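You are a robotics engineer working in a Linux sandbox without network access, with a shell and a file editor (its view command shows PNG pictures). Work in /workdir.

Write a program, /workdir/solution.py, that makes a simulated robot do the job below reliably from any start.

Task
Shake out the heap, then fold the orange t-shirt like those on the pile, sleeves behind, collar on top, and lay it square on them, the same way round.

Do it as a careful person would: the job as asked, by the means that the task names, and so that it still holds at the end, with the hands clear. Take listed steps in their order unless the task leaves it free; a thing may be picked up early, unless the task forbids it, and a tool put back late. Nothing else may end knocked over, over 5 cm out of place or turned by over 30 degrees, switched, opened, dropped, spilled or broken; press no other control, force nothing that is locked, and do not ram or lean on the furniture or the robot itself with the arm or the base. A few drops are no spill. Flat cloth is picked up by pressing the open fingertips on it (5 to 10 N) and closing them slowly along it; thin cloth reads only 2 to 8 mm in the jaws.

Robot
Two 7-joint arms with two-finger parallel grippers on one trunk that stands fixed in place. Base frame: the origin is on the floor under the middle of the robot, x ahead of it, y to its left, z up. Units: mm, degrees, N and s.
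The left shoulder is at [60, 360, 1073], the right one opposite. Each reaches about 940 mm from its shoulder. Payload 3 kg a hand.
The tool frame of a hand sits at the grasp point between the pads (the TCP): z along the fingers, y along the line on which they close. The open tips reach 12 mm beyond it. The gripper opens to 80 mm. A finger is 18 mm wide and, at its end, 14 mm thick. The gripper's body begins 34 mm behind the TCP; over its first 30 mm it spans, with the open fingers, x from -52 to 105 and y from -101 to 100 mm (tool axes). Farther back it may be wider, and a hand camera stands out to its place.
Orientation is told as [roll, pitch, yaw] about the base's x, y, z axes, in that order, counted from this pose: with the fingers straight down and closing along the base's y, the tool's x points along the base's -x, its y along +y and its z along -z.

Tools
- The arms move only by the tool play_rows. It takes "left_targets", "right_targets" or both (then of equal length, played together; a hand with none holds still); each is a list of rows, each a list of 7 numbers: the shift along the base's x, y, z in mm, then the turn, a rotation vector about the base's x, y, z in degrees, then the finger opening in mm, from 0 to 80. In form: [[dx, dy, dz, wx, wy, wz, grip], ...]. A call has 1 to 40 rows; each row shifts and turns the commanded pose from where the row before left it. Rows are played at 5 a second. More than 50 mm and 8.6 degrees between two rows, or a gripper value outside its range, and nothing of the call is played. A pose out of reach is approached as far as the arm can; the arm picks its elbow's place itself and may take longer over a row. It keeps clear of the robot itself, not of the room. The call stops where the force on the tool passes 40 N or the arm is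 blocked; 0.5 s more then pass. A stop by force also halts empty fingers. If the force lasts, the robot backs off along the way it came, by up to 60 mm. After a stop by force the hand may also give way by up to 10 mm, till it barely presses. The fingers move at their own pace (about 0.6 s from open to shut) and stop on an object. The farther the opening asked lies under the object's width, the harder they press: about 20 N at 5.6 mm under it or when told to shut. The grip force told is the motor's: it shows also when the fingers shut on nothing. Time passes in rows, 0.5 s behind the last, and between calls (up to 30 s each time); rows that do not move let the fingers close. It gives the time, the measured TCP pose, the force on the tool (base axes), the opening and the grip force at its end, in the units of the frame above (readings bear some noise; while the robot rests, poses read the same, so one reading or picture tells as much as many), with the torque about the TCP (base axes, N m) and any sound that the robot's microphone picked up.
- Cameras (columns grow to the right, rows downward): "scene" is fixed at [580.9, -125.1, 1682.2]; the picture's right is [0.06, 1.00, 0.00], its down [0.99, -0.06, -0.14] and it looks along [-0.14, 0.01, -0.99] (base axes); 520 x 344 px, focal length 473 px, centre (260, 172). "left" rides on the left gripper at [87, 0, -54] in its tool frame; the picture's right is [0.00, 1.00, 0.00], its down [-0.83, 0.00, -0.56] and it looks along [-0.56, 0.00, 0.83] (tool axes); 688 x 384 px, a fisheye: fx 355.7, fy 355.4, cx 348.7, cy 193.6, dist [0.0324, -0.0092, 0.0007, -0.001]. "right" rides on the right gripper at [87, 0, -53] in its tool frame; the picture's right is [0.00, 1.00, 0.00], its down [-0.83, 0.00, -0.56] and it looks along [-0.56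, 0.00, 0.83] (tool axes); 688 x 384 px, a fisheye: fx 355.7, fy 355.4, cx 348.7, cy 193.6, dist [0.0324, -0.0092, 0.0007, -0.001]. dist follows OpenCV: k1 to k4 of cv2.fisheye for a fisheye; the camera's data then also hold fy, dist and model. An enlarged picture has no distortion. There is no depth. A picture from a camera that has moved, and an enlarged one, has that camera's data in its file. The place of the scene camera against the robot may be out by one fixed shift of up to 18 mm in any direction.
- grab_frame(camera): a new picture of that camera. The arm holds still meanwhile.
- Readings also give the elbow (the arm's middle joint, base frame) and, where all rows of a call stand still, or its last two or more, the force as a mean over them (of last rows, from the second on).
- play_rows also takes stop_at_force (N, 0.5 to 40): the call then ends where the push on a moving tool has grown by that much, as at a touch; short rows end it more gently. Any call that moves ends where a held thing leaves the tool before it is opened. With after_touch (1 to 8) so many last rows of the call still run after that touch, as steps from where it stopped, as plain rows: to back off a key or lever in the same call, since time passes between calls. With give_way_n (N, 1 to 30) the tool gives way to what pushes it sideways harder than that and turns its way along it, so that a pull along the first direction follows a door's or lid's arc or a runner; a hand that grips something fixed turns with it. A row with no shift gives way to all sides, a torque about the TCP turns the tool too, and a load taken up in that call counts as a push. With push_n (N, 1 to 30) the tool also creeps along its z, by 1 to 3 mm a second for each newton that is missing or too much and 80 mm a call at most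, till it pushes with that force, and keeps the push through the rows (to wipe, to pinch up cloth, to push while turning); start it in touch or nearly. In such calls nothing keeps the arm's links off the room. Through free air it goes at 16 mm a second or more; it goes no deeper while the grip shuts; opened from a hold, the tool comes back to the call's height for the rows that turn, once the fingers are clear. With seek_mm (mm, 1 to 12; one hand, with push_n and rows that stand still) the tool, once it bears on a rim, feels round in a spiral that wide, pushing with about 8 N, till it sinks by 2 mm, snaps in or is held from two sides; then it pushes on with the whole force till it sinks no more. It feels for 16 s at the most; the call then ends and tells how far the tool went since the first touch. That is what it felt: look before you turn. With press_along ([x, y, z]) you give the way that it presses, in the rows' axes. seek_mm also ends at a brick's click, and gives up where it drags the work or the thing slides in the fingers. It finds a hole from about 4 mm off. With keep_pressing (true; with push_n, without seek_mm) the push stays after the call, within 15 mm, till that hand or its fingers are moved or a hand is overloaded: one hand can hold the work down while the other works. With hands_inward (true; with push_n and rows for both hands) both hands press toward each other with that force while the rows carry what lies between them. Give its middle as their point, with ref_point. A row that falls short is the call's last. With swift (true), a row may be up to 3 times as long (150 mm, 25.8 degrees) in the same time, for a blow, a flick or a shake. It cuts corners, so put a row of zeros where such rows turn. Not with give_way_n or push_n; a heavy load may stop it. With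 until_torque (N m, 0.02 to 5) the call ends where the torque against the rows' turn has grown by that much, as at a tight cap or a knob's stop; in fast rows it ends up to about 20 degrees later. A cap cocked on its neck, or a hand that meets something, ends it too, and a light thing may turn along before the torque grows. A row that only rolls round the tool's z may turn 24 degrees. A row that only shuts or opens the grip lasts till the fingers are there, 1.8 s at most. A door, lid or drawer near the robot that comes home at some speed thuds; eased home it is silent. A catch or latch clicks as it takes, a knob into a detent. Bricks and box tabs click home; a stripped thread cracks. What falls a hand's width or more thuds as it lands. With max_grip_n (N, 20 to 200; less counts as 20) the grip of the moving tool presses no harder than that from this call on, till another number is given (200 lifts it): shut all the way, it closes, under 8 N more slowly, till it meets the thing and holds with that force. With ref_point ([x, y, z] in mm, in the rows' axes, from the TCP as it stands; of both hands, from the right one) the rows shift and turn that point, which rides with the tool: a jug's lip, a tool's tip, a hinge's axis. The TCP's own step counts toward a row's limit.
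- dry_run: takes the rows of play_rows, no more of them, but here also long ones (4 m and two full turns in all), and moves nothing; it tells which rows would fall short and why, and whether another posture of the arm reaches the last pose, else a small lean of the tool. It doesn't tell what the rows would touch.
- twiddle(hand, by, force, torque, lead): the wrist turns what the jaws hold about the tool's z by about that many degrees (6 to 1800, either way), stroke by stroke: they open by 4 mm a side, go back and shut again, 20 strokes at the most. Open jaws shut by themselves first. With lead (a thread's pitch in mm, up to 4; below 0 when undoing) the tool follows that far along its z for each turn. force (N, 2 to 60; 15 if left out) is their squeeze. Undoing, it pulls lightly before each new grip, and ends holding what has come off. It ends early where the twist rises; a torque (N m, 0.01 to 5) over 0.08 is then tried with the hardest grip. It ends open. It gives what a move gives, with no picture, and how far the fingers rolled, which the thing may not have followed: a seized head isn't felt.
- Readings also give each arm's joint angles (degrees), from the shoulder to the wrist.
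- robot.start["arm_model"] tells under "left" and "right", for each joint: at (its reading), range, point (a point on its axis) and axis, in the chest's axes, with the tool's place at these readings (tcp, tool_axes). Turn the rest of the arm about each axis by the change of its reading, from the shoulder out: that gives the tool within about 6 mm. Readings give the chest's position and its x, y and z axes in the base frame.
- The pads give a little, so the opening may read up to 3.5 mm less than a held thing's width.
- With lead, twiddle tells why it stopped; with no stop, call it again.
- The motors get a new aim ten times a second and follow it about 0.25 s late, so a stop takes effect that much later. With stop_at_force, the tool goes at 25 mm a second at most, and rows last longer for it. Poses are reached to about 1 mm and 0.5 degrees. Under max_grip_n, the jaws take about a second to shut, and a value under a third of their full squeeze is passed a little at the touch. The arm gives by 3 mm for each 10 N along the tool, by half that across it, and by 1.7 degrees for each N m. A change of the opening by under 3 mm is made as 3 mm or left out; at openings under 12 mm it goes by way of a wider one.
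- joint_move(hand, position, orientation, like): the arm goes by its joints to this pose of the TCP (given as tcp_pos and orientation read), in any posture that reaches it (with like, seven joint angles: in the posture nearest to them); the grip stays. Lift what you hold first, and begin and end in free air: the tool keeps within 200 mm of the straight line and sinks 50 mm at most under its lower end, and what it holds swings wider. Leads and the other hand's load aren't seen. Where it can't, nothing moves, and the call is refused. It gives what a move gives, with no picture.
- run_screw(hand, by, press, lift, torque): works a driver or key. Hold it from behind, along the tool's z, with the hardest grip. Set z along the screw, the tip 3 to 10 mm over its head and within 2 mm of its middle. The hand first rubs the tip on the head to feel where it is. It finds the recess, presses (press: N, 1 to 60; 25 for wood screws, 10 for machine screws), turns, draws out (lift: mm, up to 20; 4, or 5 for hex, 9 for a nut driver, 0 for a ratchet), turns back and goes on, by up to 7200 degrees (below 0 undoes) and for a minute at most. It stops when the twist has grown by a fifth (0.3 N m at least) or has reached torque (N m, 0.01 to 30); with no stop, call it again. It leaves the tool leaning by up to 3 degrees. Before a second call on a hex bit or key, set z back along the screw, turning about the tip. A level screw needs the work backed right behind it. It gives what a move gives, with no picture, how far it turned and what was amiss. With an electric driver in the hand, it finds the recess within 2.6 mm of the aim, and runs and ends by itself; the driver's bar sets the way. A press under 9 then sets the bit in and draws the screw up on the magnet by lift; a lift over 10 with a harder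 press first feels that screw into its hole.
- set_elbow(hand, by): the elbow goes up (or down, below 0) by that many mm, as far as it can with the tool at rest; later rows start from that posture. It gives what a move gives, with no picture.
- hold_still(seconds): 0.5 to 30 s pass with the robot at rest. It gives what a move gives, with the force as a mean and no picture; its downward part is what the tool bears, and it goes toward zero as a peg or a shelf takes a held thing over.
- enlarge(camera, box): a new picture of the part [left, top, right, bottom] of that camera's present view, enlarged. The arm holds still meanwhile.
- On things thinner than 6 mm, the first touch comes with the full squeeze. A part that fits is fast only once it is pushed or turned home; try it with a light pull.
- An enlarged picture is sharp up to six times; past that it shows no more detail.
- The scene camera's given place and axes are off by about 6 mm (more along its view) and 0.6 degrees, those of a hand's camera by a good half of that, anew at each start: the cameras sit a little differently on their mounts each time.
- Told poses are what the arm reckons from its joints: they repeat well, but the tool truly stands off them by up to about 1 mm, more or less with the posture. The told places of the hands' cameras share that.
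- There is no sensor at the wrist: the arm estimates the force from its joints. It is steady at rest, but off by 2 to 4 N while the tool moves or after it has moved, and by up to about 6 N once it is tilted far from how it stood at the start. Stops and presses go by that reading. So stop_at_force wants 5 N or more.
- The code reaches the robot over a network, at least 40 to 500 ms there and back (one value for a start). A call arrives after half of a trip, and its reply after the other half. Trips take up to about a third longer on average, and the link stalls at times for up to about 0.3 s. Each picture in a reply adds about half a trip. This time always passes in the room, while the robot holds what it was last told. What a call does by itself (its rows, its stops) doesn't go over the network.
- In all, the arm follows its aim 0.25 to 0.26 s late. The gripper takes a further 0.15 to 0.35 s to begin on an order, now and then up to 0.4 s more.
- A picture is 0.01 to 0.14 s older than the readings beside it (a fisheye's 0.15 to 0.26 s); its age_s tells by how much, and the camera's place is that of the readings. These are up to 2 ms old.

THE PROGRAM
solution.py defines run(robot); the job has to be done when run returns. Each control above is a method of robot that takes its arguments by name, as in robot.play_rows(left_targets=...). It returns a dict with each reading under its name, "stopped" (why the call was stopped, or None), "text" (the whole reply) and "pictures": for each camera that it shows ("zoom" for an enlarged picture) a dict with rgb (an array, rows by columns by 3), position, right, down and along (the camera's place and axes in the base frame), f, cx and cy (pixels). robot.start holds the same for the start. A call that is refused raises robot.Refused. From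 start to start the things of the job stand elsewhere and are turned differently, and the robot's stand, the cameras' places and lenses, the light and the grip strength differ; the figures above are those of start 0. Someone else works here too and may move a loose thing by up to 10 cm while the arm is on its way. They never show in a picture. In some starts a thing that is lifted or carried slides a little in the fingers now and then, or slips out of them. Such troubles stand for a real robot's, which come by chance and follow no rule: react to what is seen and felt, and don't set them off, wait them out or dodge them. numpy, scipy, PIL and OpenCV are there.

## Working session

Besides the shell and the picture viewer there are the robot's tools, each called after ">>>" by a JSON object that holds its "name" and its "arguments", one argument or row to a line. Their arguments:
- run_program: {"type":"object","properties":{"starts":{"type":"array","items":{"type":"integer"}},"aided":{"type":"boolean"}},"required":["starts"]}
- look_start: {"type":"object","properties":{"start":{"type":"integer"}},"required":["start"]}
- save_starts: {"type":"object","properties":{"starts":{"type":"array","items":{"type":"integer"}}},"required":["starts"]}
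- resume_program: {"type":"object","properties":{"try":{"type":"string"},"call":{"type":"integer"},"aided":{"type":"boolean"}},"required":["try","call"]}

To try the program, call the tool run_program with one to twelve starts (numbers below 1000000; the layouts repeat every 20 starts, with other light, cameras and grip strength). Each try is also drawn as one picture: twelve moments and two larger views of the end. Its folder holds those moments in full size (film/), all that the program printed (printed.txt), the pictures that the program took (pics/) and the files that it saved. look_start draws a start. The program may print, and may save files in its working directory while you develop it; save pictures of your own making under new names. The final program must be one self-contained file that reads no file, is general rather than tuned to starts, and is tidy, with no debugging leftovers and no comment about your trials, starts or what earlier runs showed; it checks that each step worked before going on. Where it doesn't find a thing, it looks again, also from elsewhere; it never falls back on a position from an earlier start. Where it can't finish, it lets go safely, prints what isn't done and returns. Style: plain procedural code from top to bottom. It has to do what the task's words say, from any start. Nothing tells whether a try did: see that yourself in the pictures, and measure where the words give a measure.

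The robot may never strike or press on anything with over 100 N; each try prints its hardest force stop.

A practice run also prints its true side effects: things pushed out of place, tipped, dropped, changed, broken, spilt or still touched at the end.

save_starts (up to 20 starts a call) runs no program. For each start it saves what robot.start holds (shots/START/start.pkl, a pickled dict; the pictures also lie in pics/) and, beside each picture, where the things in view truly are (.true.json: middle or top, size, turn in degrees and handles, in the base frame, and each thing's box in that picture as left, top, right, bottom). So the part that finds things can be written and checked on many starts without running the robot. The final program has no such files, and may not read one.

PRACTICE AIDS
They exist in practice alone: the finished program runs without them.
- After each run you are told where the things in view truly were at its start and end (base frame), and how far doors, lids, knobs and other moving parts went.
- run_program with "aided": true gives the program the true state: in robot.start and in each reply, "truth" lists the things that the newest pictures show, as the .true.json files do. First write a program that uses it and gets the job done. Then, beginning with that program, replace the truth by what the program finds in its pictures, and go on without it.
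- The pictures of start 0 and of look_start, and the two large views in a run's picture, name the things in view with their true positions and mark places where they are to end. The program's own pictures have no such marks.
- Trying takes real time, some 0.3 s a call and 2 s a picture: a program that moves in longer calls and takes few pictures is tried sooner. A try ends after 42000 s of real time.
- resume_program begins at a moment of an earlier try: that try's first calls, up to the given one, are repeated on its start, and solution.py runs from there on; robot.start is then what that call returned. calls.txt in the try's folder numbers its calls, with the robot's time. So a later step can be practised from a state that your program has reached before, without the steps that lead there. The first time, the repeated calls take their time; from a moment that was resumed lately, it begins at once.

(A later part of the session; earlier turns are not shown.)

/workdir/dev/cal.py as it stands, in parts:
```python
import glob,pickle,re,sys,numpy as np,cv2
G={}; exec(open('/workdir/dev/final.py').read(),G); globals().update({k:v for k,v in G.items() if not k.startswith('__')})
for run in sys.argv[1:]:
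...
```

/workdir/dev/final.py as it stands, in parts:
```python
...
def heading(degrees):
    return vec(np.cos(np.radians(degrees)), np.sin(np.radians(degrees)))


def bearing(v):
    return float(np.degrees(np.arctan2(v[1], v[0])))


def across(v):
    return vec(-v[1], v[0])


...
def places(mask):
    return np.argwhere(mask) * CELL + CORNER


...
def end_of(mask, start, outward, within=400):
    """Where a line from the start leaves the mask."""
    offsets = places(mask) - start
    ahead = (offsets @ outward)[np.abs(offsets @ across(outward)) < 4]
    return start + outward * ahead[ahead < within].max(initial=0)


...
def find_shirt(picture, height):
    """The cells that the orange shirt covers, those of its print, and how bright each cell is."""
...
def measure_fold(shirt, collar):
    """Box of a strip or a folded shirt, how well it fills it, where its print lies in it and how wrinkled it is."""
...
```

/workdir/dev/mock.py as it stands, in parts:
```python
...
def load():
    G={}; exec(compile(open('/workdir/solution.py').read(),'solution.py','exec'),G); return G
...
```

View /tmp/m.png

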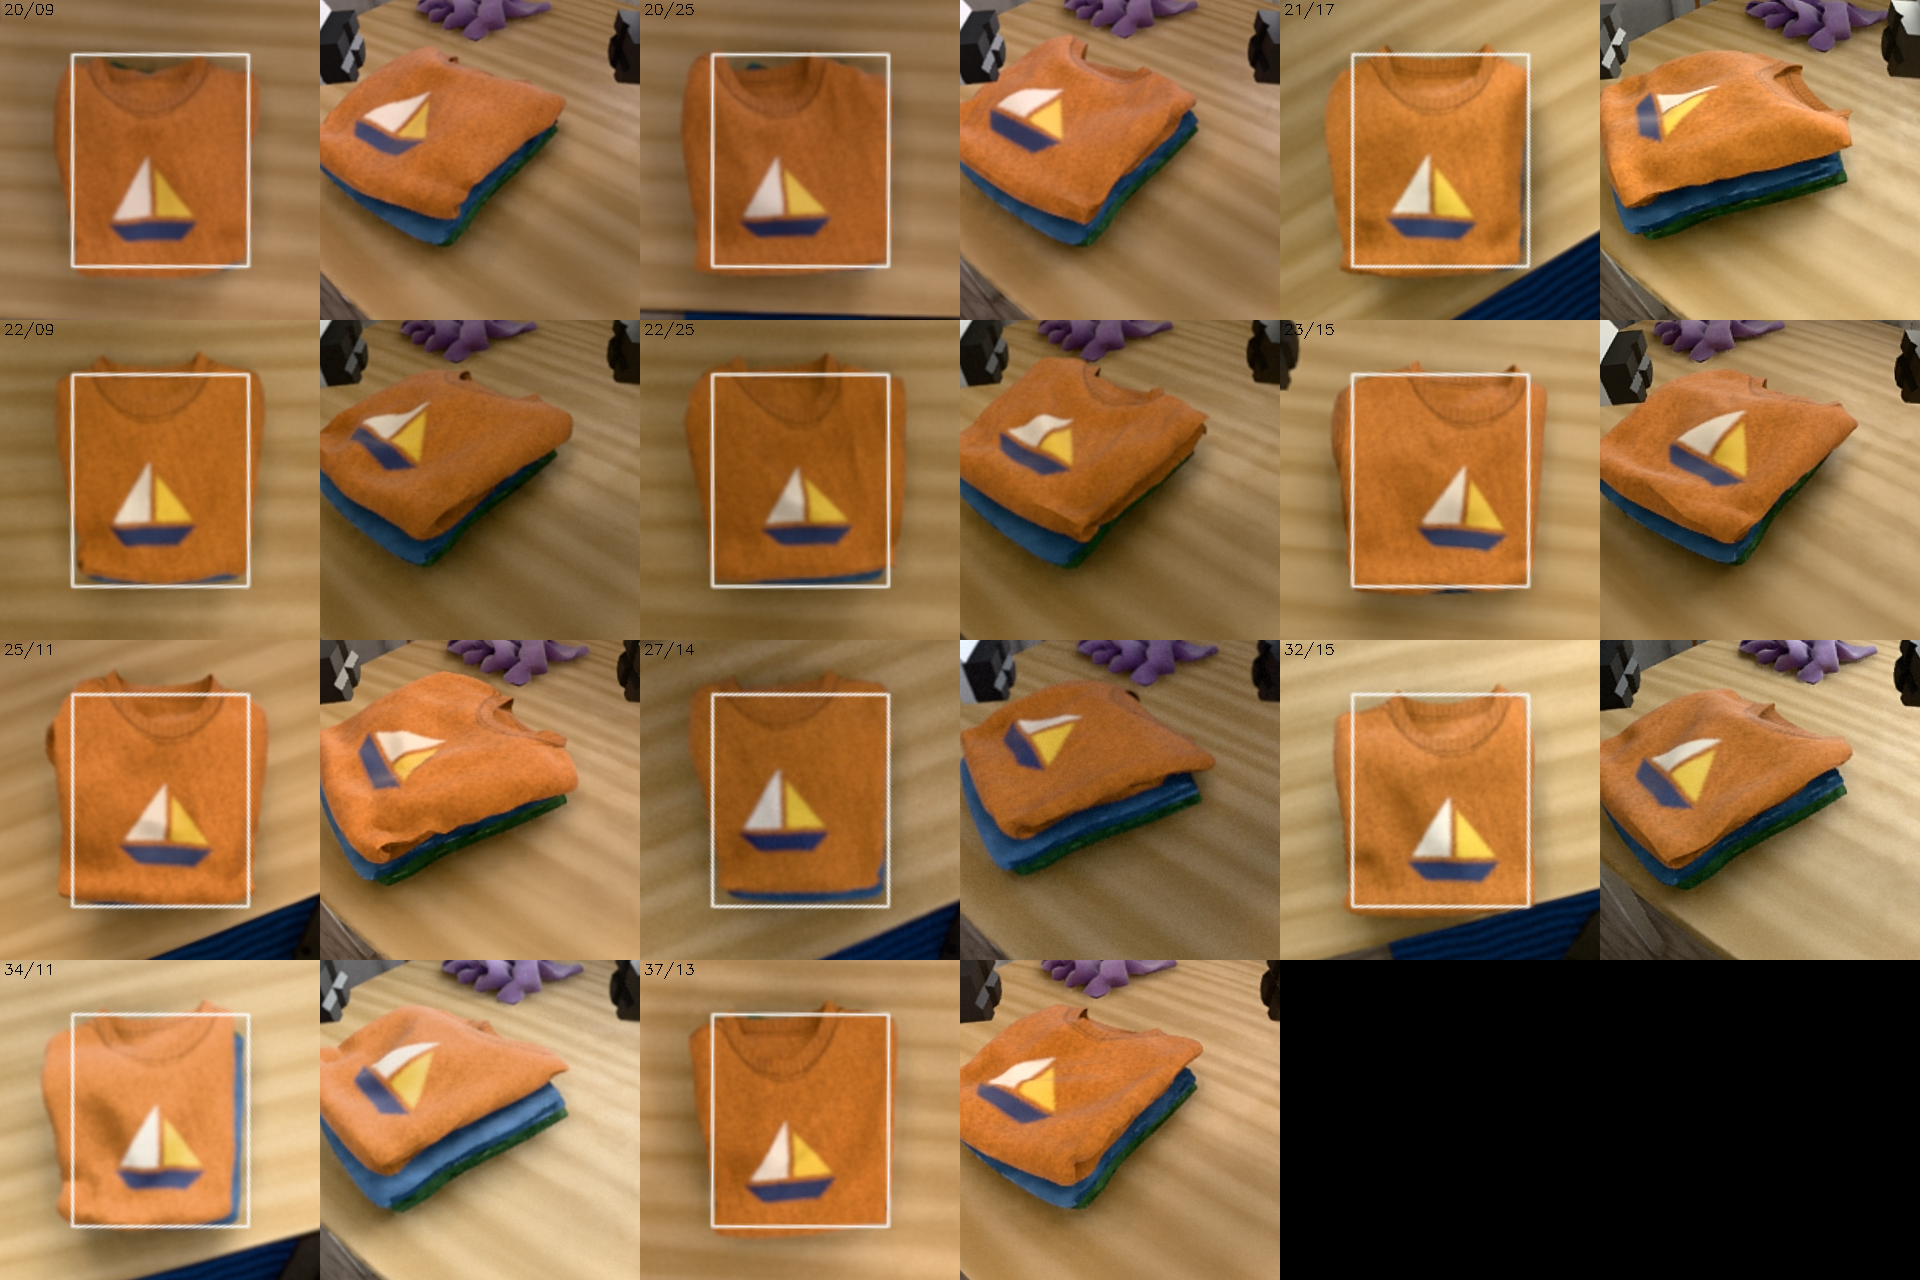

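```bash
cd /workdir; python3 - <<'E'
import pickle,glob
f=sorted(glob.glob('runs/016_start20/*_placed.pkl'))[0]
p,t=pickle.load(open(f,'rb'))
for k,v in t.items(): print(k,v)
print({k:v for k,v in p.items() if k!='rgb'})
E
ls runs/016_start20; head -c 1500 runs/016_start20/calls.txt; grep -h "felt" runs/016_start*/log.txt | awk '{print $4}' | tr '\n' ' '
```

```text
small {'name': 'small t-shirt', 'centre': [573.0, 313.0, 798.0], 'corners': [[680.0, 217.0, 791.0], [668.0, 414.0, 788.0], [472.0, 387.0, 800.0], [493.0, 220.0, 800.0]], 'top_z': 822.0, 'own_corners': [[646.0, 333.0, 804.0], [651.0, 268.0, 804.0], [612.0, 321.0, 808.0], [633.0, 313.0, 788.0]], 'lies_open': 0.28, 'neck': [676.0, 325.0, 783.0]}
folde_top {'name': 'folded t-shirt', 'centre': [581.0, 309.0, 771.0], 'size': [189.0, 229.0, 21.0], 'yaw': -88.0, 'tilt': 0, 'foot_top_z': [761.0, 782.0]}
folde {'name': 'folded t-shirt', 'centre': [599.0, 312.0, 750.0], 'size': [189.0, 229.0, 21.0], 'yaw': -88.0, 'tilt': 0, 'foot_top_z': [738.0, 762.0]}
purpl {'name': 'purple towel', 'centre': [908.0, 522.0, 758.0], 'corners': [[979.0, 602.0, 751.0], [876.0, 643.0, 746.0], [816.0, 443.0, 743.0], [1022.0, 411.0, 745.0]], 'top_z': 794.0, 'own_corners': [[886.0, 590.0, 743.0], [816.0, 443.0, 743.0], [1026.0, 425.0, 743.0], [906.0, 577.0, 788.0]], 'lies_open': 0.32}
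{'position': array([ 535.4,  299.5, 1248.9]), 'right': array([-1.1e-03,  1.0e+00,  1.0e-04]), 'down': array([0.9973, 0.0011, 0.0735]), 'along': array([ 7.350e-02,  2.000e-04, -9.972e-01]), 'f': 355.7, 'cx': 348.7, 'cy': 193.6, 'fy': 355.4, 'dist': array([ 0.0324, -0.0092,  0.0007, -0.001 ]), 'model': 'fisheye', 'age_s': 0.162}
01_start.pkl
02_heap.pkl
03_spread.pkl
04_spread.pkl
05_strip.pkl
06_pile.pkl
07_pile.pkl
08_pile.pkl
09_placed.pkl
10_slant_left.pkl
11_off.pkl
12_off.pkl
13_off.pkl
14_off.pkl
15_back.pkl
16_end.pkl
17_heap.pkl
18_heap.pkl
19_spread.pkl
20_spread.pkl
21_strip.pkl
22_pile.pkl
23_pile.pkl
24_pile.pkl
25_placed.pkl
26_slant_left.pkl
27_back.pkl
calls.txt
film
film.png
log.txt
pics
printed.txt
solution.py
1 2.0 s play_rows
2 7.3 s play_rows
3 8.5 s play_rows
4 10.2 s play_rows
5 15.4 s play_rows
6 16.6 s play_rows
7 18.9 s play_rows
8 20.0 s hold_still
9 20.0 s grab_frame
10 22.6 s play_rows
11 23.9 s play_rows
12 26.6 s play_rows
13 28.1 s play_rows
14 32.2 s play_rows
15 34.2 s play_rows
16 38.7 s play_rows
17 38.8 s grab_frame
18 40.8 s play_rows
19 41.9 s play_rows
20 44.7 s play_rows
21 45.7 s play_rows
22 48.8 s play_rows
23 50.9 s play_rows
24 54.8 s play_rows
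25 56.8 s play_rows
26 59.9 s play_rows
27 61.0 s hold_still
28 61.0 s grab_frame
29 65.3 s play_rows
30 66.6 s play_rows
31 69.8 s play_rows
32 71.2 s play_rows
33 74.8 s play_rows
34 77.5 s play_rows
35 81.6 s play_rows
36 83.9 s play_rows
37 86.8 s play_rows
38 87.8 s hold_still
39 87.9 s grab_frame
40 91.7 s play_rows
41 92.8 s play_rows
42 96.6 s play_rows
43 98.1 s play_rows
44 101.6 s play_rows
45 104.3 s play_rows
46 108.7 s play_rows
47 111.4 s play_rows
48 114.1 s play_rows
49 115.2 s hold_still
50 115.2 s grab_frame
51 117.2 s play_rows
52 118.3 s hold_still
53 118.3 s grab_frame
54 121.2 s play_rows
55 124.8 s play_rows
56 125.8 s play_rows
57 127.4 s play_rows
58 128.4 s hold_still
59 128.5 s grab_frame
60 131.7 s play_rows
61 134.3 s play_rows
62 136.9 s play_rows
63 138.4 s play_rows
64 140.6 s play_rows
65 141.6 s hold_still
66 141.7 s grab_frame
67 146.3 s play_rows
68 147.7 s play_rows
69 148.8 s play_rows
70 152.2 s play_rows
71 153.3 s play_rows
72 157.5 s play_rows
73 160.2 s play_rows
74 162.-1.0 -1.6 39.8 38.0 -2.0 -1.2 37.8 -1.6 -1.8 41.2 41.0 -1.9 -1.9 41.1 -1.7 -1.4 41.6 -1.8 -1.6 41.6 -1.9 -1.5 -1.3 -1.7 -1.1 -2.0 37.9 -1.9 -2.4 -2.2 -2.3 40.9 -1.5 -1.5 37.6 
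```

```bash
cd /workdir; for d in runs/016_start*; do echo $d $(grep -ci "force" $d/calls.txt); done; grep -i -h "stop" runs/016_start2[0-5]/calls.txt | cut -c1-200 | head -30
```

```text
runs/016_start20 0
runs/016_start21 0
runs/016_start22 0
runs/016_start23 0
runs/016_start25 0
runs/016_start27 0
runs/016_start29 0
runs/016_start31 0
runs/016_start32 0
runs/016_start33 0
runs/016_start34 0
runs/016_start37 0
```

```bash
cd /workdir; python3 dev/cal.py 015 016 2>&1 | cut -c1-170
```

```text
015/0  11 lay   hd-59 near u collar 103  87  boat 106  81  hemW 196 flaps  40  71 hand [23 31] g 4.3 5.0 top 763 fill 0.964 wr 1.7 [112,98]
015/0  41 lay   hd+61 away u collar  95 110  boat  75 139  hemW 197 flaps  28  29 hand [26 34] g 5.0 4.5 top 776 fill 0.943 wr 3.2 [120,100]
015/1  13 lay   hd+60 away u collar  91  91  boat  87  97  hemW 187 flaps  51  60 hand [12 13] g 3.6 4.9 top 762 fill 0.964 wr 1.8 [120,100]
015/10 29 lay   hd-60 away u collar 108  75  boat  89  97  hemW 179 flaps  29  45 hand [17 18] g 4.6 4.6 top 773 fill 0.939 wr 3.4 [105,95]
015/13 24 lay   hd+61 near u collar  95  93  boat 111  68  hemW 177 flaps   4  52 hand [12  6] g 3.8 3.8 top 775 fill 0.923 wr 2.9 [112,105]
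015/17 18 lay   hd+58 away u collar 105  75  boat  84 105  hemW 188 flaps  42  59 hand [31 20] g 5.3 4.2 top 770 fill 0.959 wr 2.3 [105,95]
015/18 14 lay   hd+60 away u collar 107  82  boat  98  88  hemW 191 flaps  36  58 hand [17 14] g 5.1 3.4 top 762 fill 0.949 wr 2.1 [112,98]
015/2  11 lay   hd-59 near u collar 105  96  boat 110  91  hemW 196 flaps  29  60 hand [29 34] g 4.4 3.6 top 766 fill 0.976 wr 1.5 [120,100]
015/3  11 lay   hd-59 near u collar  88  96  boat  97  81  hemW 186 flaps  43  66 hand [17 21] g 4.0 5.6 top 764 fill 0.971 wr 1.9 [105,95]
015/4  22 lay   hd-60 away u collar  97  89  boat  86 102  hemW 168 flaps  48  40 hand [9 8] g 3.8 3.2 top 769 fill 0.925 wr 4.0 [112,98]
015/6  19 lay   hd+62 away u collar 100  73  boat  96  88  hemW 190 flaps  51  60 hand [ 9 23] g 4.5 3.8 top 775 fill 0.947 wr 2.4 [112,105]
015/8  16 lay   hd+60 near u collar  90 108  boat 104  91  hemW 203 flaps  26  64 hand [12 15] g 4.8 5.3 top 762 fill 0.961 wr 2.2 [120,100]
015/9  21 lay   hd+60 near u collar  85 109  boat 101  87  hemW 202 flaps  31  58 hand [11 11] g 4.4 5.5 top 771 fill 0.941 wr 3.1 [112,105]
016/20  5 lay   hd-59 near u collar  98  89  boat 101  82  hemW 181 flaps  44  82 hand [ 5 14] g 3.3 5.4 top 764 fill 0.969 wr 2.5 
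016/20 21 lay   hd+60 away u collar 118  73  boat 101  97  hemW 194 flaps  57  62 hand [32 29] g 3.9 3.3 top 765 fill 0.961 wr 1.9 
016/21  6 lay   hd-61 away u collar 112  81  boat 102  96  hemW 163 flaps   3  45 hand [14 18] g 4.4 4.6 top 774 fill 0.919 wr 3.8 
016/21  9 lay   hd-60 near u collar 114  60  boat 103  74  hemW 180 flaps  44  60 hand [19 23] g 4.6 6.8 top 770 fill 0.951 wr 3.2 
016/21 11 relay hd-59 away u collar  91  95  boat  82 104  hemW 177 flaps  39  46 hand [12  8] g 4.0 4.2 top 766 fill 0.953 wr 3.5 
016/21 13 relay hd-61 away u collar 101  86  boat  91  93  hemW 175 flaps  35  48 hand [ 7 12] g 4.4 3.3 top 773 fill 0.947 wr 3.0 
016/22  5 lay   hd-59 near u collar 100  88  boat 103  82  hemW 183 flaps  46  80 hand [11 16] g 3.9 3.5 top 762 fill 0.969 wr 1.6 
016/22 21 lay   hd+61 away u collar 105  83  boat  90 104  hemW 183 flaps  38  60 hand [22 27] g 5.7 3.5 top 767 fill 0.957 wr 1.8 
016/23  5 lay   hd-60 near u collar 104  75  boat 110  70  hemW 180 flaps  47  87 hand [16 16] g 5.2 3.5 top 764 fill 0.972 wr 2.2 
016/23  7 relay hd-60 away u collar 102  87  boat  99  85  hemW 187 flaps  41  70 hand [22 22] g 4.0 4.2 top 765 fill 0.976 wr 3.4 
016/23  9 relay hd-59 away u collar  96  81  boat 101  76  hemW 187 flaps  39  69 hand [20 12] g 6.5 6.5 top 764 fill 0.961 wr 3.6 
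016/23 11 relay hd-59 away u collar 114  80  boat 111  79  hemW 197 flaps  37  67 hand [23 21] g 5.8 6.2 top 768 fill 0.970 wr 2.9 
016/25  7 lay   hd+62 away u collar 107  71  boat  89 102  hemW 197 flaps  44  48 hand [17 28] g 3.5 3.8 top 768 fill 0.945 wr 1.9 
016/27  8 lay   hd+61 near u collar  97  72  boat  96  69  hemW 188 flaps  40  71 hand [ 1 -3] g 2.4 4.8 top 766 fill 0.920 wr 2.8 
016/27 10 relay hd+60 away u collar 108  66  boat 102  70  hemW 189 flaps  48  67 hand [18 23] g 3.1 3.7 top 762 fill 0.943 wr 2.6 
016/29  8 lay   hd-60 near u collar  97  95  boat  89 106  hemW 178 flaps  40  53 hand [17 17] g 4.0 3.6 top 766 fill 0.963 wr 3.9 
016/29 10 relay hd-59 away u collar 108  75  boat 115  62  hemW 190 flaps  10  56 hand [20 16] g 6.1 6.1 top 770 fill 0.927 wr 6.9 
016/29 12 relay hd-60 away u collar 117  66  boat 118  63  hemW 179 flaps  17  36 hand [25 26] g 5.4 4.3 top 768 fill 0.941 wr 4.9 
016/29 15 lay   hd-57 near u collar  90  87  boat  91  95  hemW 174 flaps  19  59 hand [ 1 18] g 2.2 5.8 top 765 fill 0.949 wr 4.2 
016/31  6 lay   hd-61 near u collar 119  70  boat 108  78  hemW 176 flaps  40  75 hand [26 19] g 3.6 3.2 top 765 fill 0.959 wr 1.9 
016/31  8 relay hd-60 away u collar  87  96  boat 101  81  hemW 183 flaps  29  84 hand [12 12] g 5.2 5.0 top 763 fill 0.971 wr 3.1 
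016/31 12 lay   hd-60 away u collar  97  84  boat 108  88  hemW 199 flaps  -8  90 hand [12 11] g 4.0 5.6 top 775 fill 0.940 wr 3.8 
016/32  5 lay   hd-60 near u collar 103  82  boat 100  77  hemW 187 flaps  48  70 hand [19 20] g 4.2 4.5 top 764 fill 0.965 wr 3.9 
016/32  7 relay hd-59 away u collar  98  84  boat 101  80  hemW 183 flaps  36  81 hand [19 16] g 3.5 4.4 top 762 fill 0.967 wr 3.9 
016/32  9 relay hd-60 away u collar  97  84  boat 102  76  hemW 182 flaps  35  78 hand [14 12] g 4.5 4.4 top 763 fill 0.973 wr 4.0 
016/32 11 relay hd-60 away u collar  99  87  boat 104  79  hemW 191 flaps  31  59 hand [14 12] g 4.3 4.3 top 771 fill 0.968 wr 3.3 
016/33 12 lay   hd+57 near u collar  98  67  boat -492 640  hemW 149 flaps  23 105 hand [-13   7] g 2.0 2.4 top 777 fill 0.838 wr 2.6 
016/33 15 lay   hd+56 near u collar 106  96  boat  80 125  hemW 192 flaps  10   9 hand [26 52] g 3.4 4.8 top 778 fill 0.904 wr 2.4 
016/34  5 lay   hd-60 near u collar 107  72  boat 105  68  hemW 169 flaps  40  86 hand [17 17] g 4.1 3.4 top 762 fill 0.959 wr 2.8 
016/34  7 relay hd-61 away u collar  95  81  boat  96  75  hemW 185 flaps  31  67 hand [4 8] g 3.4 3.7 top 766 fill 0.952 wr 2.2 
016/37  7 lay   hd+60 near u collar 102  71  boat 103  68  hemW 196 flaps  39  48 hand [ 9 10] g 4.6 4.2 top 764 fill 0.943 wr 1.7 
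016/37  9 relay hd+60 away u collar 108  75  boat  98  82  hemW 181 flaps  51  67 hand [16 14] g 3.2 4.4 top 760 fill 0.976 wr 1.6 
```

```bash
cd /workdir; python3 dev/fl.py 016 | cut -c1-1500
```

```text
== 20 f-1.0 f-1.6 V[15,15,0] m3.9 HEAP:20 r #3(0.64) m0.05 SIDE:61 #4(0.86) m0.05 d0.84 d1.8 SIDES:87 #5(0.53) {s 434 189 fill 0.970 wr 2.5 boat [62,14] top 764} f39.8 P[l,8.1][r,6.9] {p 219 203 fill 0.891 wr 2 boat [-41,6] top 822} on[-8,4]0 OFF:175 P[l,7.8] V[15,3,3] m4.6 HEAP:224 r r #19(0.61) m0.10 SIDE:303 #20(0.83) m0.04 d0.37 d1.2 SIDES:329 #21(0.56) {s 435 200 fill 0.960 wr 1.9 boat [61,4] top 765} f38.0 P[l,6.6][r,6.9] {p 222 209 fill 0.913 wr 2.5 boat [-41,5] top 821} on[-5,13]0
== 21 f-2.0 f-1.2 V[11,7,2] m4.3 HEAP:21 r #3(0.57) m0.08 SIDE:73 #4(0.76) m0.12 d2.2 d1.4 SIDE:102 #5(0.81) m0.04 d1.6 d0.78 SIDES:131 #6(0.52) {s 430 197 fill 0.919 wr 3.8 boat [70,0] top 774} RELAY:161 SIDE:161 #7(0.66) m0.04 d2.0 d1.2 d1.2 SIDE:193 #8(0.81) m0.05 d0.70 d2.8 SIDES:221 #9(0.52) {s 438 183 fill 0.951 wr 3.2 boat [62,18] top 770} RELAY:249 SIDE:249 #10(0.73) m0.03 d2.2 d0.38 SIDES:275 #11(0.52) {s 428 188 fill 0.953 wr 3.5 boat [57,11] top 766} RELAY:305 SIDE:305 #12(0.69) m0.02 d1.7 d0.78 SIDES:331 #13(0.52) {s 428 187 fill 0.947 wr 3 boat [57,-1] top 773} f37.8 P[l,6.2][r,7.3] {p 228 202 fill 0.905 wr 3.8 boat [-43,-2] top 818} on[-3,13]1
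== 22 f-1.6 f-1.8 V[15,15,0] m4.1 HEAP:21 r #3(0.66) m0.06 SIDE:73 STOP press_and_close<pinch<lay_flat #4(0.86) m0.04 d0.64 d2.2 SIDES:100 #5(0.54) {s 430 191 fill 0.969 wr 1.6 boat [60,15] top 762} f41.2 P[l,7.2][r,8.1] {p 223 207 fill 0.886 wr 2 boat [-43,14] top 818} on[10,-1]3 OFF:197 P[l,8.8] V[15,3,3] m6.2 HEAP:249 r r #19(0.68) m0.07 SIDE:342 #20(0.75) m0.06 d0.70 d1.7 SIDES:371 #21(0.54) {s 426 196 fill 0.956 wr 1.8 boat [60,-6] top 767} f41.0 P[l,7.0][r,6.1] {p 219 218 fill 0.907 wr 2.2 boat [-46,-4] top 820} on[11,2]2
== 23 f-1.9 f-1.9 V[15,15,0] m4.0 HEAP:20 r #3(0.70) m0.05 SIDE:71 #4(0.88) m0.04 d0.55 d2.0 SIDES:97 #5(0.52) {s 434 184 fill 0.972 wr 2.2 boat [63,22] top 764} RELAY:125 SIDE:125 #6(0.78) m0.03 d1.8 d0.70 SIDES:151 #7(0.54) {s 433 190 fill 0.976 wr 3.4 boat [65,-5] top 765} RELAY:191 SIDE:191 #8(0.70) m0.04 d1.5 d0.82 SIDES:218 #9(0.52) {s 432 186 fill 0.961 wr 3.6 boat [62,-11] top 764} RELAY:255 SIDE:255 #10(0.69) m0.04 d1.5 d0.86 SIDES:282 #11(0.55) {s 433 196 fill 0.969 wr 2.9 boat [61,-16] top 768} f41.1 P[l,7.0][r,7.8] {p 227 210 fill 0.902 wr 2.7 boat [-34,-26] top 819} on[-2,4]-3
== 25 f-1.7 f-1.4 V[11,7,2] m3.8 HEAP:20 r r #4(0.55) m0.08 SIDE:92 #5(0.87) m0.03 d0.61 d1.6 SIDE:117 #6(0.81) m0.03 d0.70 d1.7 SIDES:145 #7(0.55) {s 431 201 fill 0.946 wr 1.9 boat [61,-6] top 768} f41.6 P[l,7.4][r,7.0] {p 225 216 fill 0.902 wr 3.2 boat [-42,-10] top 824} on[8,5]-2 OFF:242 P[l,7.0] V[15,15,0] m4.6 HEAP:293 r r #21(0.63) m0.06 SIDE:363 #22(0.61) m0.19 d2.3 d2.1 d2.1 SIDE:388 STOP glide<lay_flat<work_on SETBACK a m4.7 HEAP:420 r r #26(0.70) m0.06 HEAP:492 r r SETBACK its
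== 27 f-1.8 f-1.6 V[15,15,0] m3.7 HEAP:22 r r #4(0.59) m0.06 HEAP:104 r #6(0.65) m0.08 SIDE:149 #7(0.84) m0.05 d1.4 d0.57 SIDES:185 #8(0.50) {s 429 185 fill 0.920 wr 2.8 boat [60,-21] top 766} RELAY:214 SIDE:214 #9(0.76) m0.05 d0.64 d1.5 SIDES:240 #10(0.52) {s 432 187 fill 0.943 wr 2.6 boat [62,14] top 762} f41.6 P[l,7.5][r,8.5] {p 214 199 fill 0.896 wr 1.9 boat [-34,10] top 819} on[16,10]1 STOP glide<slide_pile<push_pile_home SETBACK a
== 29 f-1.9 f-1.5 V[11,7,2] m4.3 HEAP:20 r #3(0.55) m0.11 SIDE:62 #4(0.69) m0.20 d2.5 SIDE:95 #5(0.66) m0.04 d2.0 SIDE:129 #6(0.83) m0.02 d0.83 d1.6 SIDE:156 #7(0.78) m0.02 d0.66 d1.7 SIDES:190 #8(0.55) {s 433 196 fill 0.963 wr 3.9 boat [62,-5] top 766} RELAY:230 SIDE:230 #9(0.72) m0.03 d1.8 d0.96 SIDES:256 #10(0.52) {s 430 194 fill 0.927 wr 6.9 boat [61,-29] top 770} RELAY:293 SIDE:293 #11(0.65) m0.02 d2.0 d0.88 SIDES:318 #12(0.52) {s 430 190 fill 0.941 wr 4.9 boat [66,-32] top 768} RELAY:350 SIDE:350 #13(0.63) m0.03 d1.9 d1.0 d1.0 SIDE:378 #14(0.84) m0.04 d0.57 d2.1 SIDES:413 #15(0.52) {s 430 188 fill 0.949 wr 4.2 boat [62,1] top 765} RELAY:441 SIDE:441 #16(0.72) m0.03 d1.7 d0.53 SIDES:465 SETBACK its
== 31 f-1.3 f-1.7 V[15,15,0] m3.8 HEAP:21 r #3(0.61) m0.08 SIDE:66 #4(0.62) m0.19 d2.1 d1.6 d1.6 SIDE:94 #5(0.83) m0.05 d0.68 d2.4 SIDES:122 #6(0.54) {s 434 191 fill 0.958 wr 1.9 boat [58,21] top 765} RELAY:149 SIDE:149 #7(0.80) m0.03 d1.7 d0.59 SIDES:178 #8(0.53) {s 431 187 fill 0.971 wr 3.1 boat [57,-6] top 763} RELAY:210 SIDE:210 #9(0.72) m0.07 d1.8 d2.1 d2.1 SIDE:238 #10(0.69) m0.17 d1.8 d1.7 d1.8 SIDE:269 #11(0.75) m0.06 d1.9 d0.95 SIDES:295 #12(0.55) {s 421 204 fill 0.941 wr 3.8 boat [62,-5] top 775} RELAY:327 SIDE:327 #13(0.70) m0.10 d1.5 d1.5 d1.5 SIDE:353 #14(0.69) m0.15 d5.7 d1.7 d5.7 SIDE:383 #15(0.73) m0.10 d2.3 d1.6 d1.6 SIDE:413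 #16(0.71) m0.14 d1.7 d1.9 HEAP:441 r r r r SETBACK the r m0.97 HEAP:559 r r r SETBACK its
== 32 f-1.1 f-2.0 V[15,3,3] m4.0 HEAP:21 r #3(0.69) m0.05 SIDE:68 #4(0.87) m0.04 d0.58 d2.4 SIDES:95 #5(0.52) {s 432 188 fill 0.965 wr 3.9 boat [61,16] top 764} RELAY:122 SIDE:122 #6(0.78) m0.03 d1.7 d0.59 SIDES:148 #7(0.53) {s 433 186 fill 0.967 wr 3.9 boat [60,-7] top 762} RELAY:180 SIDE:180 #8(0.69) m0.05 d1.4 d0.75 SIDES:205 #9(0.52) {s 433 183 fill 0.973 wr 4 boat [59,-11] top 763} RELAY:237 SIDE:237 #10(0.69) m0.04 d1.5 d0.66 SIDES:262 #11(0.53) {s 433 188 fill 0.968 wr 3.3 boat [59,-11] top 771} f37.9 P[l,6.2][r,7.4] {p 225 198 fill 0.937 wr 3.9 boat [-44,-13] top 818} on[-6,4]3
== 33 f-1.9 f-2.4 V[15,15,0] m3.8 HEAP:19 r r #4(0.51) m0.14 HEAP:100 r r #7(0.54) m0.08 SIDE:180 #8(0.38) m0.96 HEAP:223 r #10(0.68) m0.08 SIDE:269 #11(0.83) m0.04 d2.4 d0.85 SIDES:314 #12(0.45) {s 449 163 fill 0.838 wr 2.6 boat [inf,inf] top 777} RELAY:340 SIDE:340 #13(0.78) m0.05 d1.7 d1.0 SIDE:383 #14(0.72) m0.07 d2.8 d0.94 SIDES:417 #15(0.56) {s 419 221 fill 0.905 wr 2.4 boat [58,35] top 778} RELAY:442 SIDE:442 #16(0.71) m0.05 d1.0 d1.6 d1.0 SIDE:467 SETBACK its
== 34 f-2.2 f-2.3 V[15,15,0] m4.2 HEAP:20 r #3(0.68) m0.05 SIDE:66 #4(0.86) m0.04 d0.58 d2.4 SIDES:91 #5(0.52) {s 431 180 fill 0.959 wr 2.8 boat [60,21] top 762} RELAY:120 SIDE:120 #6(0.78) m0.02 d1.8 d0.62 SIDES:144 #7(0.52) {s 429 185 fill 0.952 wr 2.2 boat [62,-8] top 766} f40.9 P[l,6.5][r,7.8] {p 218 191 fill 0.897 wr 4.1 boat [-37,-11] top 824} on[0,17]5 OFF:240 P[l,12.6] V[15,3,3] m4.7 HEAP:290 r r r #22(0.46) m0.63 HEAP:390 r r r #26(0.56) m0.14 HEAP:486 r r SETBACK its
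== 37 f-1.5 f-1.5 V[11,7,2] m4.0 HEAP:20 r r #4(0.64) m0.05 SIDE:90 #5(0.70) m0.15 d1.4 d2.8 d1.4 SIDE:116 #6(0.87) m0.03 d2.3 d0.66 SIDES:144 #7(0.52) {s 428 186 fill 0.942 wr 1.8 boat [59,-18] top 764} RELAY:170 SIDE:170 #8(0.78) m0.03 d0.64 d1.7 SIDES:195 #9(0.54) {s 429 184 fill 0.975 wr 1.6 boat [59,9] top 760} f37.6 P[l,3.2][r,7.8] P[l,7.8] {p 227 206 fill 0.908 wr 2.2 boat [-48,17] top 818} on[-1,0]6
```

```bash
cd /workdir; set -f; BOX=10,280,60,380 python3 dev/vw.py 7 270 '016_start31/*_spread' '016_start31/*_strip' '016_start33/*_spread' '016_start33/*_strip' '016_start29/*_spread' '016_start29/*_strip'; cat dev/vw.py | head -40
```

```text
"""Viewing helpers: from vw import *"""
import sys,glob,pickle,re,os
sys.path.insert(0,'/workdir/dev')
from mont import mont
class Setback(Exception): pass
exec(open('/workdir/dev/a_head.py').read()); exec(open('/workdir/dev/b_see.py').read())
def show(p,mask,lie=None,txt='',pts=(),z=744,box=(20,290,60,400)):
    im=plan_view(p,z)[0].astype(np.uint8)[...,::-1].copy()
    if mask is not None: cv2.drawContours(im,cv2.findContours(mask.astype(np.uint8),cv2.RETR_LIST,cv2.CHAIN_APPROX_NONE)[0],-1,(0,255,0),1)
    if lie is not None:
        n=heading(lie[3])
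        for pc in (cut(OUTLINE,n,lie[4]),cut(OUTLINE,-n,-lie[4])):
            if len(pc)>2: cv2.polylines(im,[np.int32(((on_table(lie,pc)-CORNER)/CELL)[:,::-1]*16)],True,(255,0,0),1,cv2.LINE_AA,shift=4)
    for k,q in enumerate(pts): cv2.circle(im,tuple(np.int32((np.array(q[:2])-CORNER)/CELL)[::-1].tolist()),2,(255,255,255) if k<2 else (0,0,0),-1)
    im=im[box[0]:box[1],box[2]:box[3]][::-1,::-1].copy(); cv2.putText(im,txt,(3,14),0,0.45,(0,0,0),1)
    return im
def load(f): return pickle.load(open(f,'rb'))
def tile(f,box=(20,290,60,400),outline=False):
    p,T=load(f)[:2]; txt=re.sub(r'.*runs/\d+_start','',f)[:-4]
    if re.search('_(left|right|scene|zoom).pkl',f):
        im=p['rgb'][...,::-1].copy(); cv2.putText(im,txt,(3,20),0,0.7,(255,255,255),2); return im
    try: m=orange_patch(p,746)[0] if outline else None
    except Exception: m=None
    return show(p,m,None,txt,pts=T.get('small',{}).get('own_corners',[]) or [],z=746,box=box)
if __name__=='__main__':
    if os.path.exists('/tmp/m.png'): os.remove('/tmp/m.png')
    files=[f for a in sys.argv[3:] for f in sorted(glob.glob('/workdir/runs/'+a+'*.pkl'))]
    box=tuple(map(int,os.environ.get('BOX','20,290,60,400').split(',')))
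    mont([tile(f,box) for f in files],'/tmp/m.png',int(sys.argv[1]),int(sys.argv[2]))
```

View /tmp/m.png

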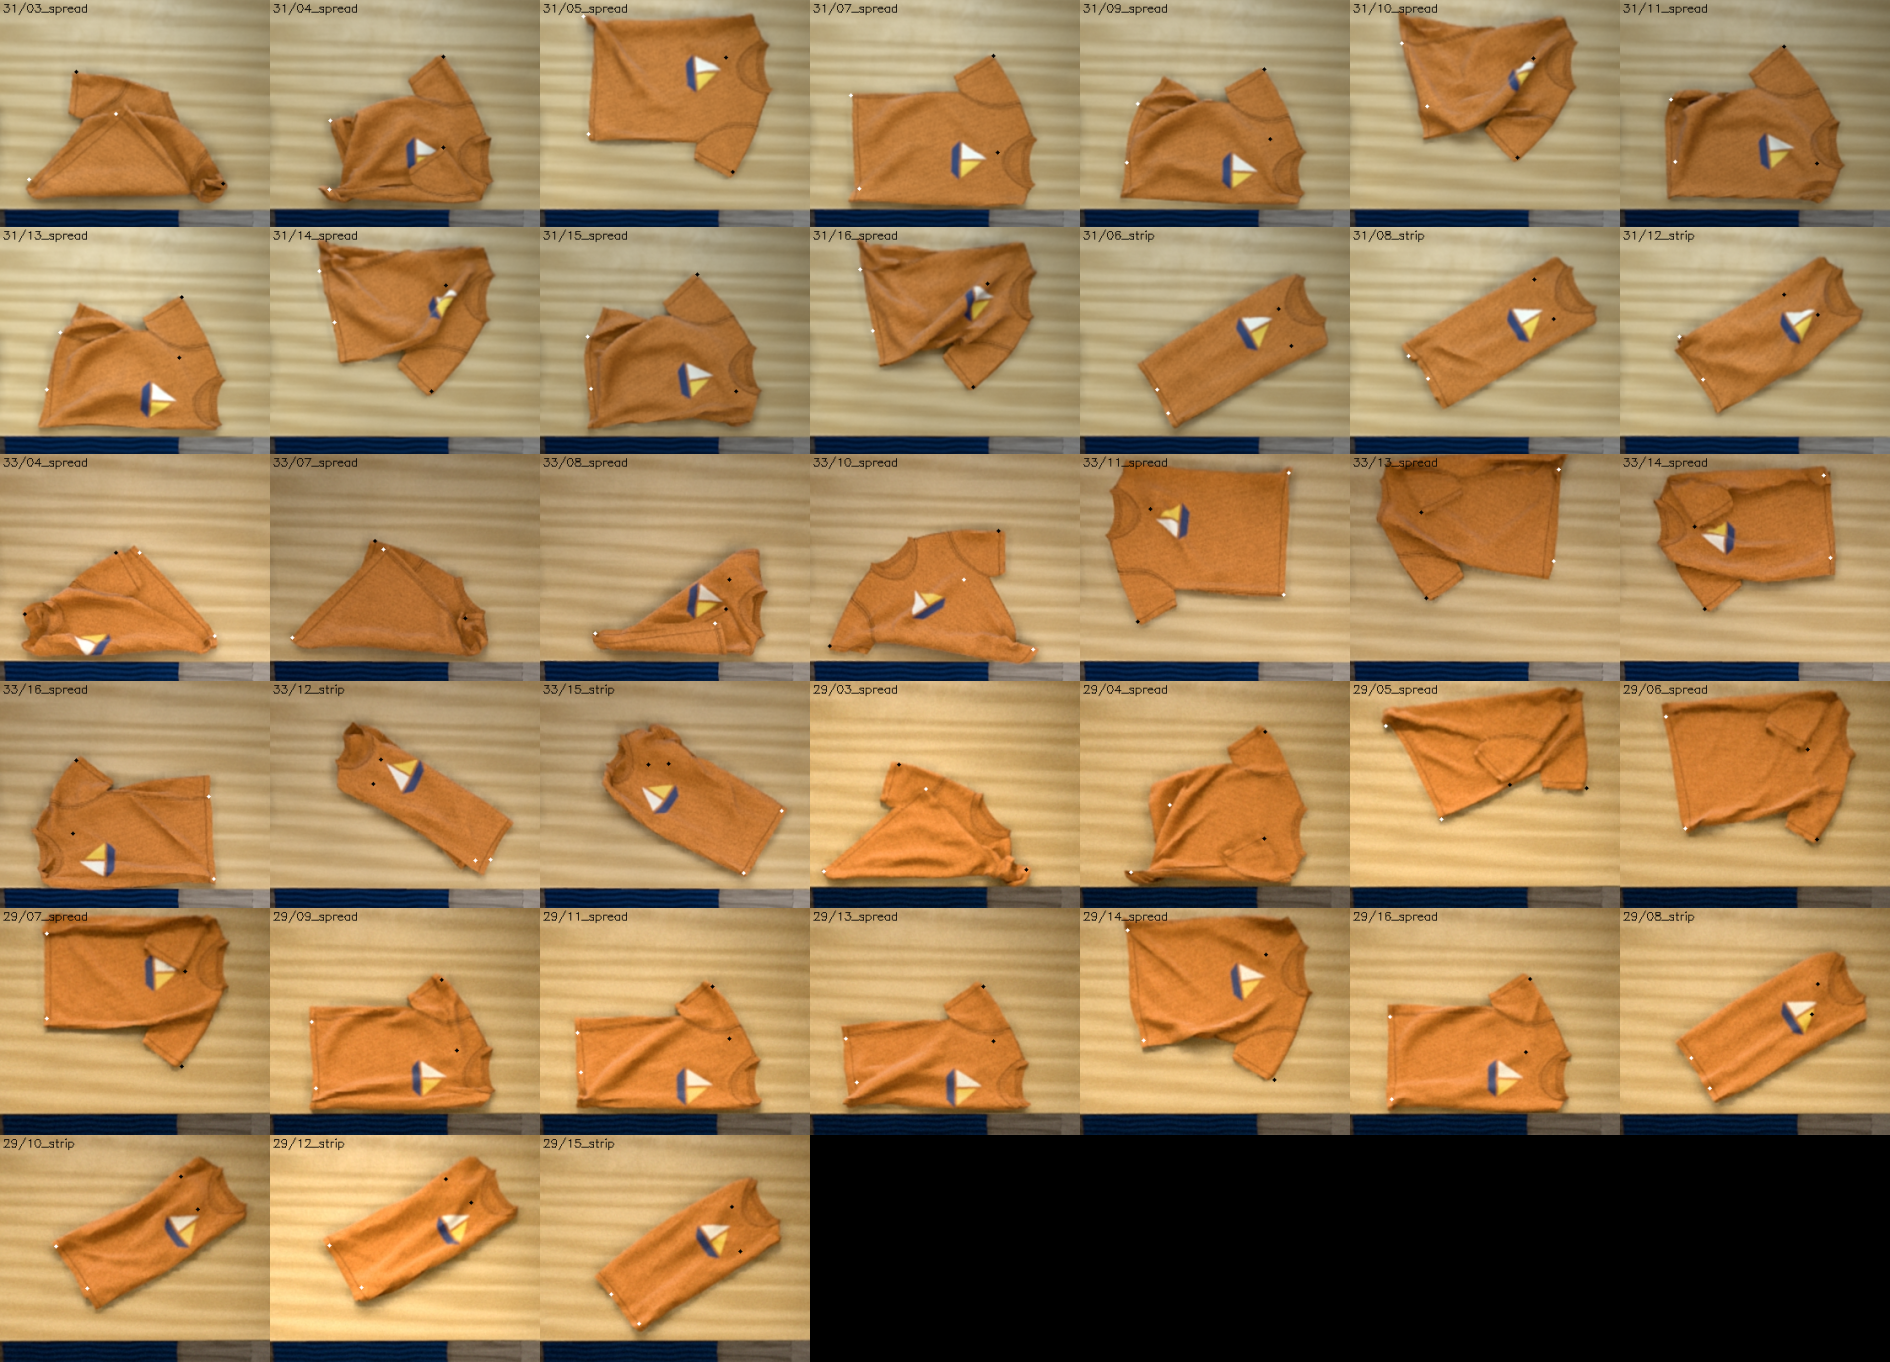

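```bash
cd /workdir; cat > dev/pk.py <<'E'
"""packets vs the strips they came from"""
import glob,pickle,re,sys,numpy as np,cv2
G={}; exec(open('/workdir/dev/final.py').read(),G); globals().update({k:v for k,v in G.items() if not k.startswith('__')})
for run in sys.argv[1:]:
  for f in sorted(glob.glob(f'/workdir/runs/{run}_start*/*_placed.pkl')):
    d,n=f.rsplit('/',1)
    p,T=pickle.load(open(f,'rb')); P=T['folde_top']; w=heading(P['yaw']+90); o=across(w); c=np.array(P['centre'][:2])
    s=find_shirt(p,797); m=measure_fold(s,w); 
    ed=lambda s,mid,w,a:[(end_of(s['mask'],mid+a*w,q*across(w))-mid)@across(w) for q in (1,-1)]
    pe=np.array([ed(s,c,w,a) for a in (70,20,-30,-80)])
    g=[x for x in sorted(glob.glob(d+'/*_strip.pkl')) if x<f][-1]
    p2,T2=pickle.load(open(g,'rb')); s2=find_shirt(p2,750); nk=np.array(T2['small']['neck'][:2]); m2=measure_fold(s2,nk-places(s2['mask']).mean(0))
    se=np.array([ed(s2,m2['middle'],m2['collar'],a+110) for a in (70,20,-30,-80)])
    t=T['small']; nk2=(np.array(t['neck'][:2])-m['middle'])@across(m['collar'])
    print(d.split('/')[-1].replace('_start','/').ljust(6),n[:2],'hd%+3.0f th%+3.0f'%(bearing(m2['collar']),bearing(w)),'strip',(se[:,0]-se[:,1]).round().astype(int),'pack L',pe[:,0].round().astype(int),'R',pe[:,1].round().astype(int),'dW',((pe[:,0]-pe[:,1])-(se[:,0]-se[:,1])).round().astype(int),'LW %.0f %.0f fill %.3f'%(m['length'],m['width'],m['fill']),'neck %+.0f>%+.0f'%((nk-m2['middle'])@across(m2['collar']),nk2),'boat %+.0f>%+.0f'%(m2['print'][1],m['print'][1]),'top',int(t['top_z']))
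E
python3 dev/pk.py 015 016; grep -n "def fold_in_half" -A42 runs/015_start0/solution.py
```

```text
015/0  20 hd-59 th +2 strip [191 189 187 188] pack L [118 113 107 105] R [-93 -89 -85 -81] dW [20 13  5 -2] LW 223 207 fill 0.914 neck +5>+12 boat +13>+9 top 817
015/0  50 hd+61 th +2 strip [192 219 214 216] pack L [106 124 115  99] R [-108 -105 -101  -99] dW [ 23   9   2 -18] LW 231 229 fill 0.874 neck -14>-17 boat -30>-39 top 822
015/1  22 hd+60 th-31 strip [182 185 185 185] pack L [96 90 85 81] R [-100  -98  -97  -97] dW [14  3 -3 -7] LW 231 194 fill 0.933 neck -3>+8 boat -4>+1 top 821
015/10 38 hd-60 th +2 strip [181 185 184 185] pack L [ 98 113 103  89] R [-110 -109 -103  -91] dW [27 38 22 -4] LW 225 223 fill 0.867 neck -13>-15 boat +2>+3 top 821
015/13 35 hd+61 th +3 strip [188 185 182 175] pack L [111 103  92  84] R [-102 -101  -97 -100] dW [25 19  7  9] LW 223 211 fill 0.899 neck +5>-9 boat -18>-19 top 829
015/17 29 hd+58 th +2 strip [174 184 187 190] pack L [101 110 102  94] R [-80 -78 -84 -84] dW [  6   5  -1 -12] LW 235 193 fill 0.919 neck +9>+13 boat -10>-10 top 826
015/18 23 hd+60 th +2 strip [188 189 186 189] pack L [93 94 92 84] R [-104 -100  -96  -94] dW [  8   6   2 -10] LW 235 197 fill 0.933 neck +8>+18 boat +5>+6 top 822
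015/2  20 hd-59 th -4 strip [200 202 202 201] pack L [116 113 107 102] R [-107 -106  -97  -99] dW [23 17  3  0] LW 230 222 fill 0.918 neck +5>+2 boat +10>+8 top 823
015/3  22 hd-59 th +5 strip [182 184 178 179] pack L [104 112 102  94] R [-94 -97 -95 -95] dW [15 25 18 10] LW 228 207 fill 0.917 neck -5>-3 boat +9>+6 top 815
015/4  31 hd-60 th-22 strip [176 192 188 183] pack L [111 107 106 102] R [-107  -99  -86  -71] dW [ 42  15   4 -10] LW 229 214 fill 0.895 neck -1>-14 boat +9>+7 top 819
015/6  31 hd+62 th +2 strip [172 180 184 184] pack L [97 98 88 84] R [-119 -122 -114 -106] dW [44 40 18  6] LW 238 222 fill 0.890 neck +6>+19 boat +2>+10 top 819
015/8  27 hd+60 th +2 strip [197 197 197 197] pack L [112 111 105  99] R [-90 -91 -93 -95] dW [ 6  5  2 -2] LW 236 204 fill 0.939 neck +12>+1 boat -3>-6 top 820
015/9  32 hd+60 th-10 strip [192 193 190 185] pack L [113 122 109  94] R [-112 -116 -109 -109] dW [34 45 28 18] LW 234 236 fill 0.882 neck +10>+4 boat -9>-2 top 819
016/20 09 hd-59 th +2 strip [189 188 182 184] pack L [103 106  98  86] R [-98 -92 -88 -86] dW [ 11  11   4 -12] LW 219 201 fill 0.894 neck +4>+10 boat +14>+3 top 822
016/20 25 hd+60 th +1 strip [187 196 198 198] pack L [114 119 110 104] R [-88 -89 -89 -88] dW [15 12  0 -5] LW 221 209 fill 0.906 neck +19>+30 boat +4>+3 top 821
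016/21 17 hd-61 th-31 strip [186 186 183 183] pack L [109 115 107  99] R [-88 -84 -80 -79] dW [11 13  5 -5] LW 227 200 fill 0.905 neck -6>-12 boat -1>-3 top 818
016/22 09 hd-59 th -3 strip [190 189 186 185] pack L [104 101  91  82] R [-103  -99  -92  -86] dW [ 17  12  -3 -16] LW 223 207 fill 0.888 neck +6>+6 boat +15>+14 top 818
016/22 25 hd+61 th -1 strip [180 196 195 193] pack L [112 109  99  92] R [-104 -105 -102  -94] dW [36 18  5 -7] LW 219 218 fill 0.908 neck +8>+20 boat -6>-4 top 820
016/23 15 hd-59 th +5 strip [194 192 190 193] pack L [107 105  97  94] R [-105 -100  -96  -94] dW [17 13  3 -6] LW 227 210 fill 0.902 neck -15>-21 boat -16>-26 top 819
016/25 11 hd+62 th-21 strip [173 186 191 195] pack L [113 104  98 101] R [-106 -103  -97  -93] dW [46 21  5 -1] LW 226 216 fill 0.901 neck +7>+1 boat -6>-10 top 824
016/27 14 hd+60 th-23 strip [176 175 173 173] pack L [112 102  90  82] R [-90 -85 -84 -77] dW [ 25  13   1 -14] LW 215 200 fill 0.894 neck +16>+12 boat +14>+13 top 819
016/32 15 hd-60 th-14 strip [187 186 183 181] pack L [105 104  97  92] R [-90 -92 -92 -94] dW [ 7 10  6  5] LW 223 197 fill 0.937 neck -7>-19 boat -11>-12 top 818
016/34 11 hd-61 th-15 strip [177 175 171 170] pack L [113 115 103 101] R [-72 -72 -73 -69] dW [ 8 12  5  0] LW 218 190 fill 0.900 neck -6>-22 boat -8>-13 top 824
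016/37 13 hd+60 th +1 strip [184 181 179 179] pack L [110 105  94  86] R [-96 -93 -93 -88] dW [22 17  7 -5] LW 225 205 fill 0.909 neck +16>+13 boat +9>+16 top 818
617:def fold_in_half(mask, collar, pile):
618-    """Lifts the strip by the middle of both its edges and lays it double on the pile, collar on top."""
619-    middle, collar, length, width = box_of(mask, collar)
620-    crease = middle + (DEV['crease'] - length / 2) * collar
621-    outward = {name: SIDE[name] * across(collar) for name in hands}
622-    grasps = {name: (end_of(mask, crease, outward[name]), -outward[name]) for name in hands}
623-    yaws = {name: bearing(collar) - SIDE[name] * 90 for name in hands}
624-    for hand in hands.values():
625-        hand['nod'] = 15.0
626-    glide({name: at(name, grasps[name][0] + 90 * outward[name], 200, yaws[name], 44.0) for name in hands})
627-    room = np.linalg.norm(grasps['left'][0] - grasps['right'][0]) / 2 - 50
628-    kind, gap, inset, force, roll = DEV['half']
629-    pinch(grasps, yaws=yaws, inset=min(inset, room), gap=gap, force=force)
630-    if kind == 'again':
631-        glide({name: raised(name, 22) for name in hands})
632-        play({name: [[0, 0, 0, 0, 0, 0, 70]] * 3 for name in hands})
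633-        pinch(grasps, yaws=yaws, inset=min(inset + 12, room), gap=70.0)
634-        for hand in hands.values():
635-            hand['ridge'] = 38.0
636-    if kind == 'clamp':
637-        glide({name: raised(name, 36) for name in hands})
638-        for name in hands:
639-            play({name: [[0, 0, 0, 0, 0, 0, 66]] * 3})
640-            glide({name: at(name, grasps[name][0] + min(inset + 14, room) * grasps[name][1], 22)})
641-            play({name: [[0, 0, 0, 0, 0, 0, g] for g in (50, 34, 18, 0, 0, 0)]})
642-            log('clamp', name, hands[name]['gap']); peek('clamp', [name])
643-            hands[name]['ridge'] = 40.0
644-        check_hold(hands)
645-    half = np.linalg.norm(spot_of('left') - spot_of('right')) / 2 + 2
646-    crease = (spot_of('left') + spot_of('right')) / 2
647-    swing = wrap(pile[2] - bearing(collar))
648-    for hand in hands.values():
649-        hand['nod'] += roll
650-    glide(*[{name: at(name, crease + SIDE[name] * half * heading(bearing(collar) + 90 + share * swing), 200 + 110 * min(3 * share, 1), yaws[name] + share * swing)
651-             for name in hands} for share in (0, 0.33, 0.67, 1)], step=35)
652-    way = heading(pile[2])
653-
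654-    def stop(share, lift=0.0):
655-        """That share of the cloth still hangs, the rest lies on the pile."""
656-        hang = {name: share * (225 - hands[name]['ridge']) for name in hands}
657-        return {name: at(name, pile[:2] + (1.03 * hang[name] + hands[name]['ridge'] - 114) * way + SIDE[name] * half * across(way),
658-                         rig['pile'] + lift + np.hypot(hang[name], 18), yaws[name] + swing, lean=PITCH[name] * way) for name in hands}
659-
```

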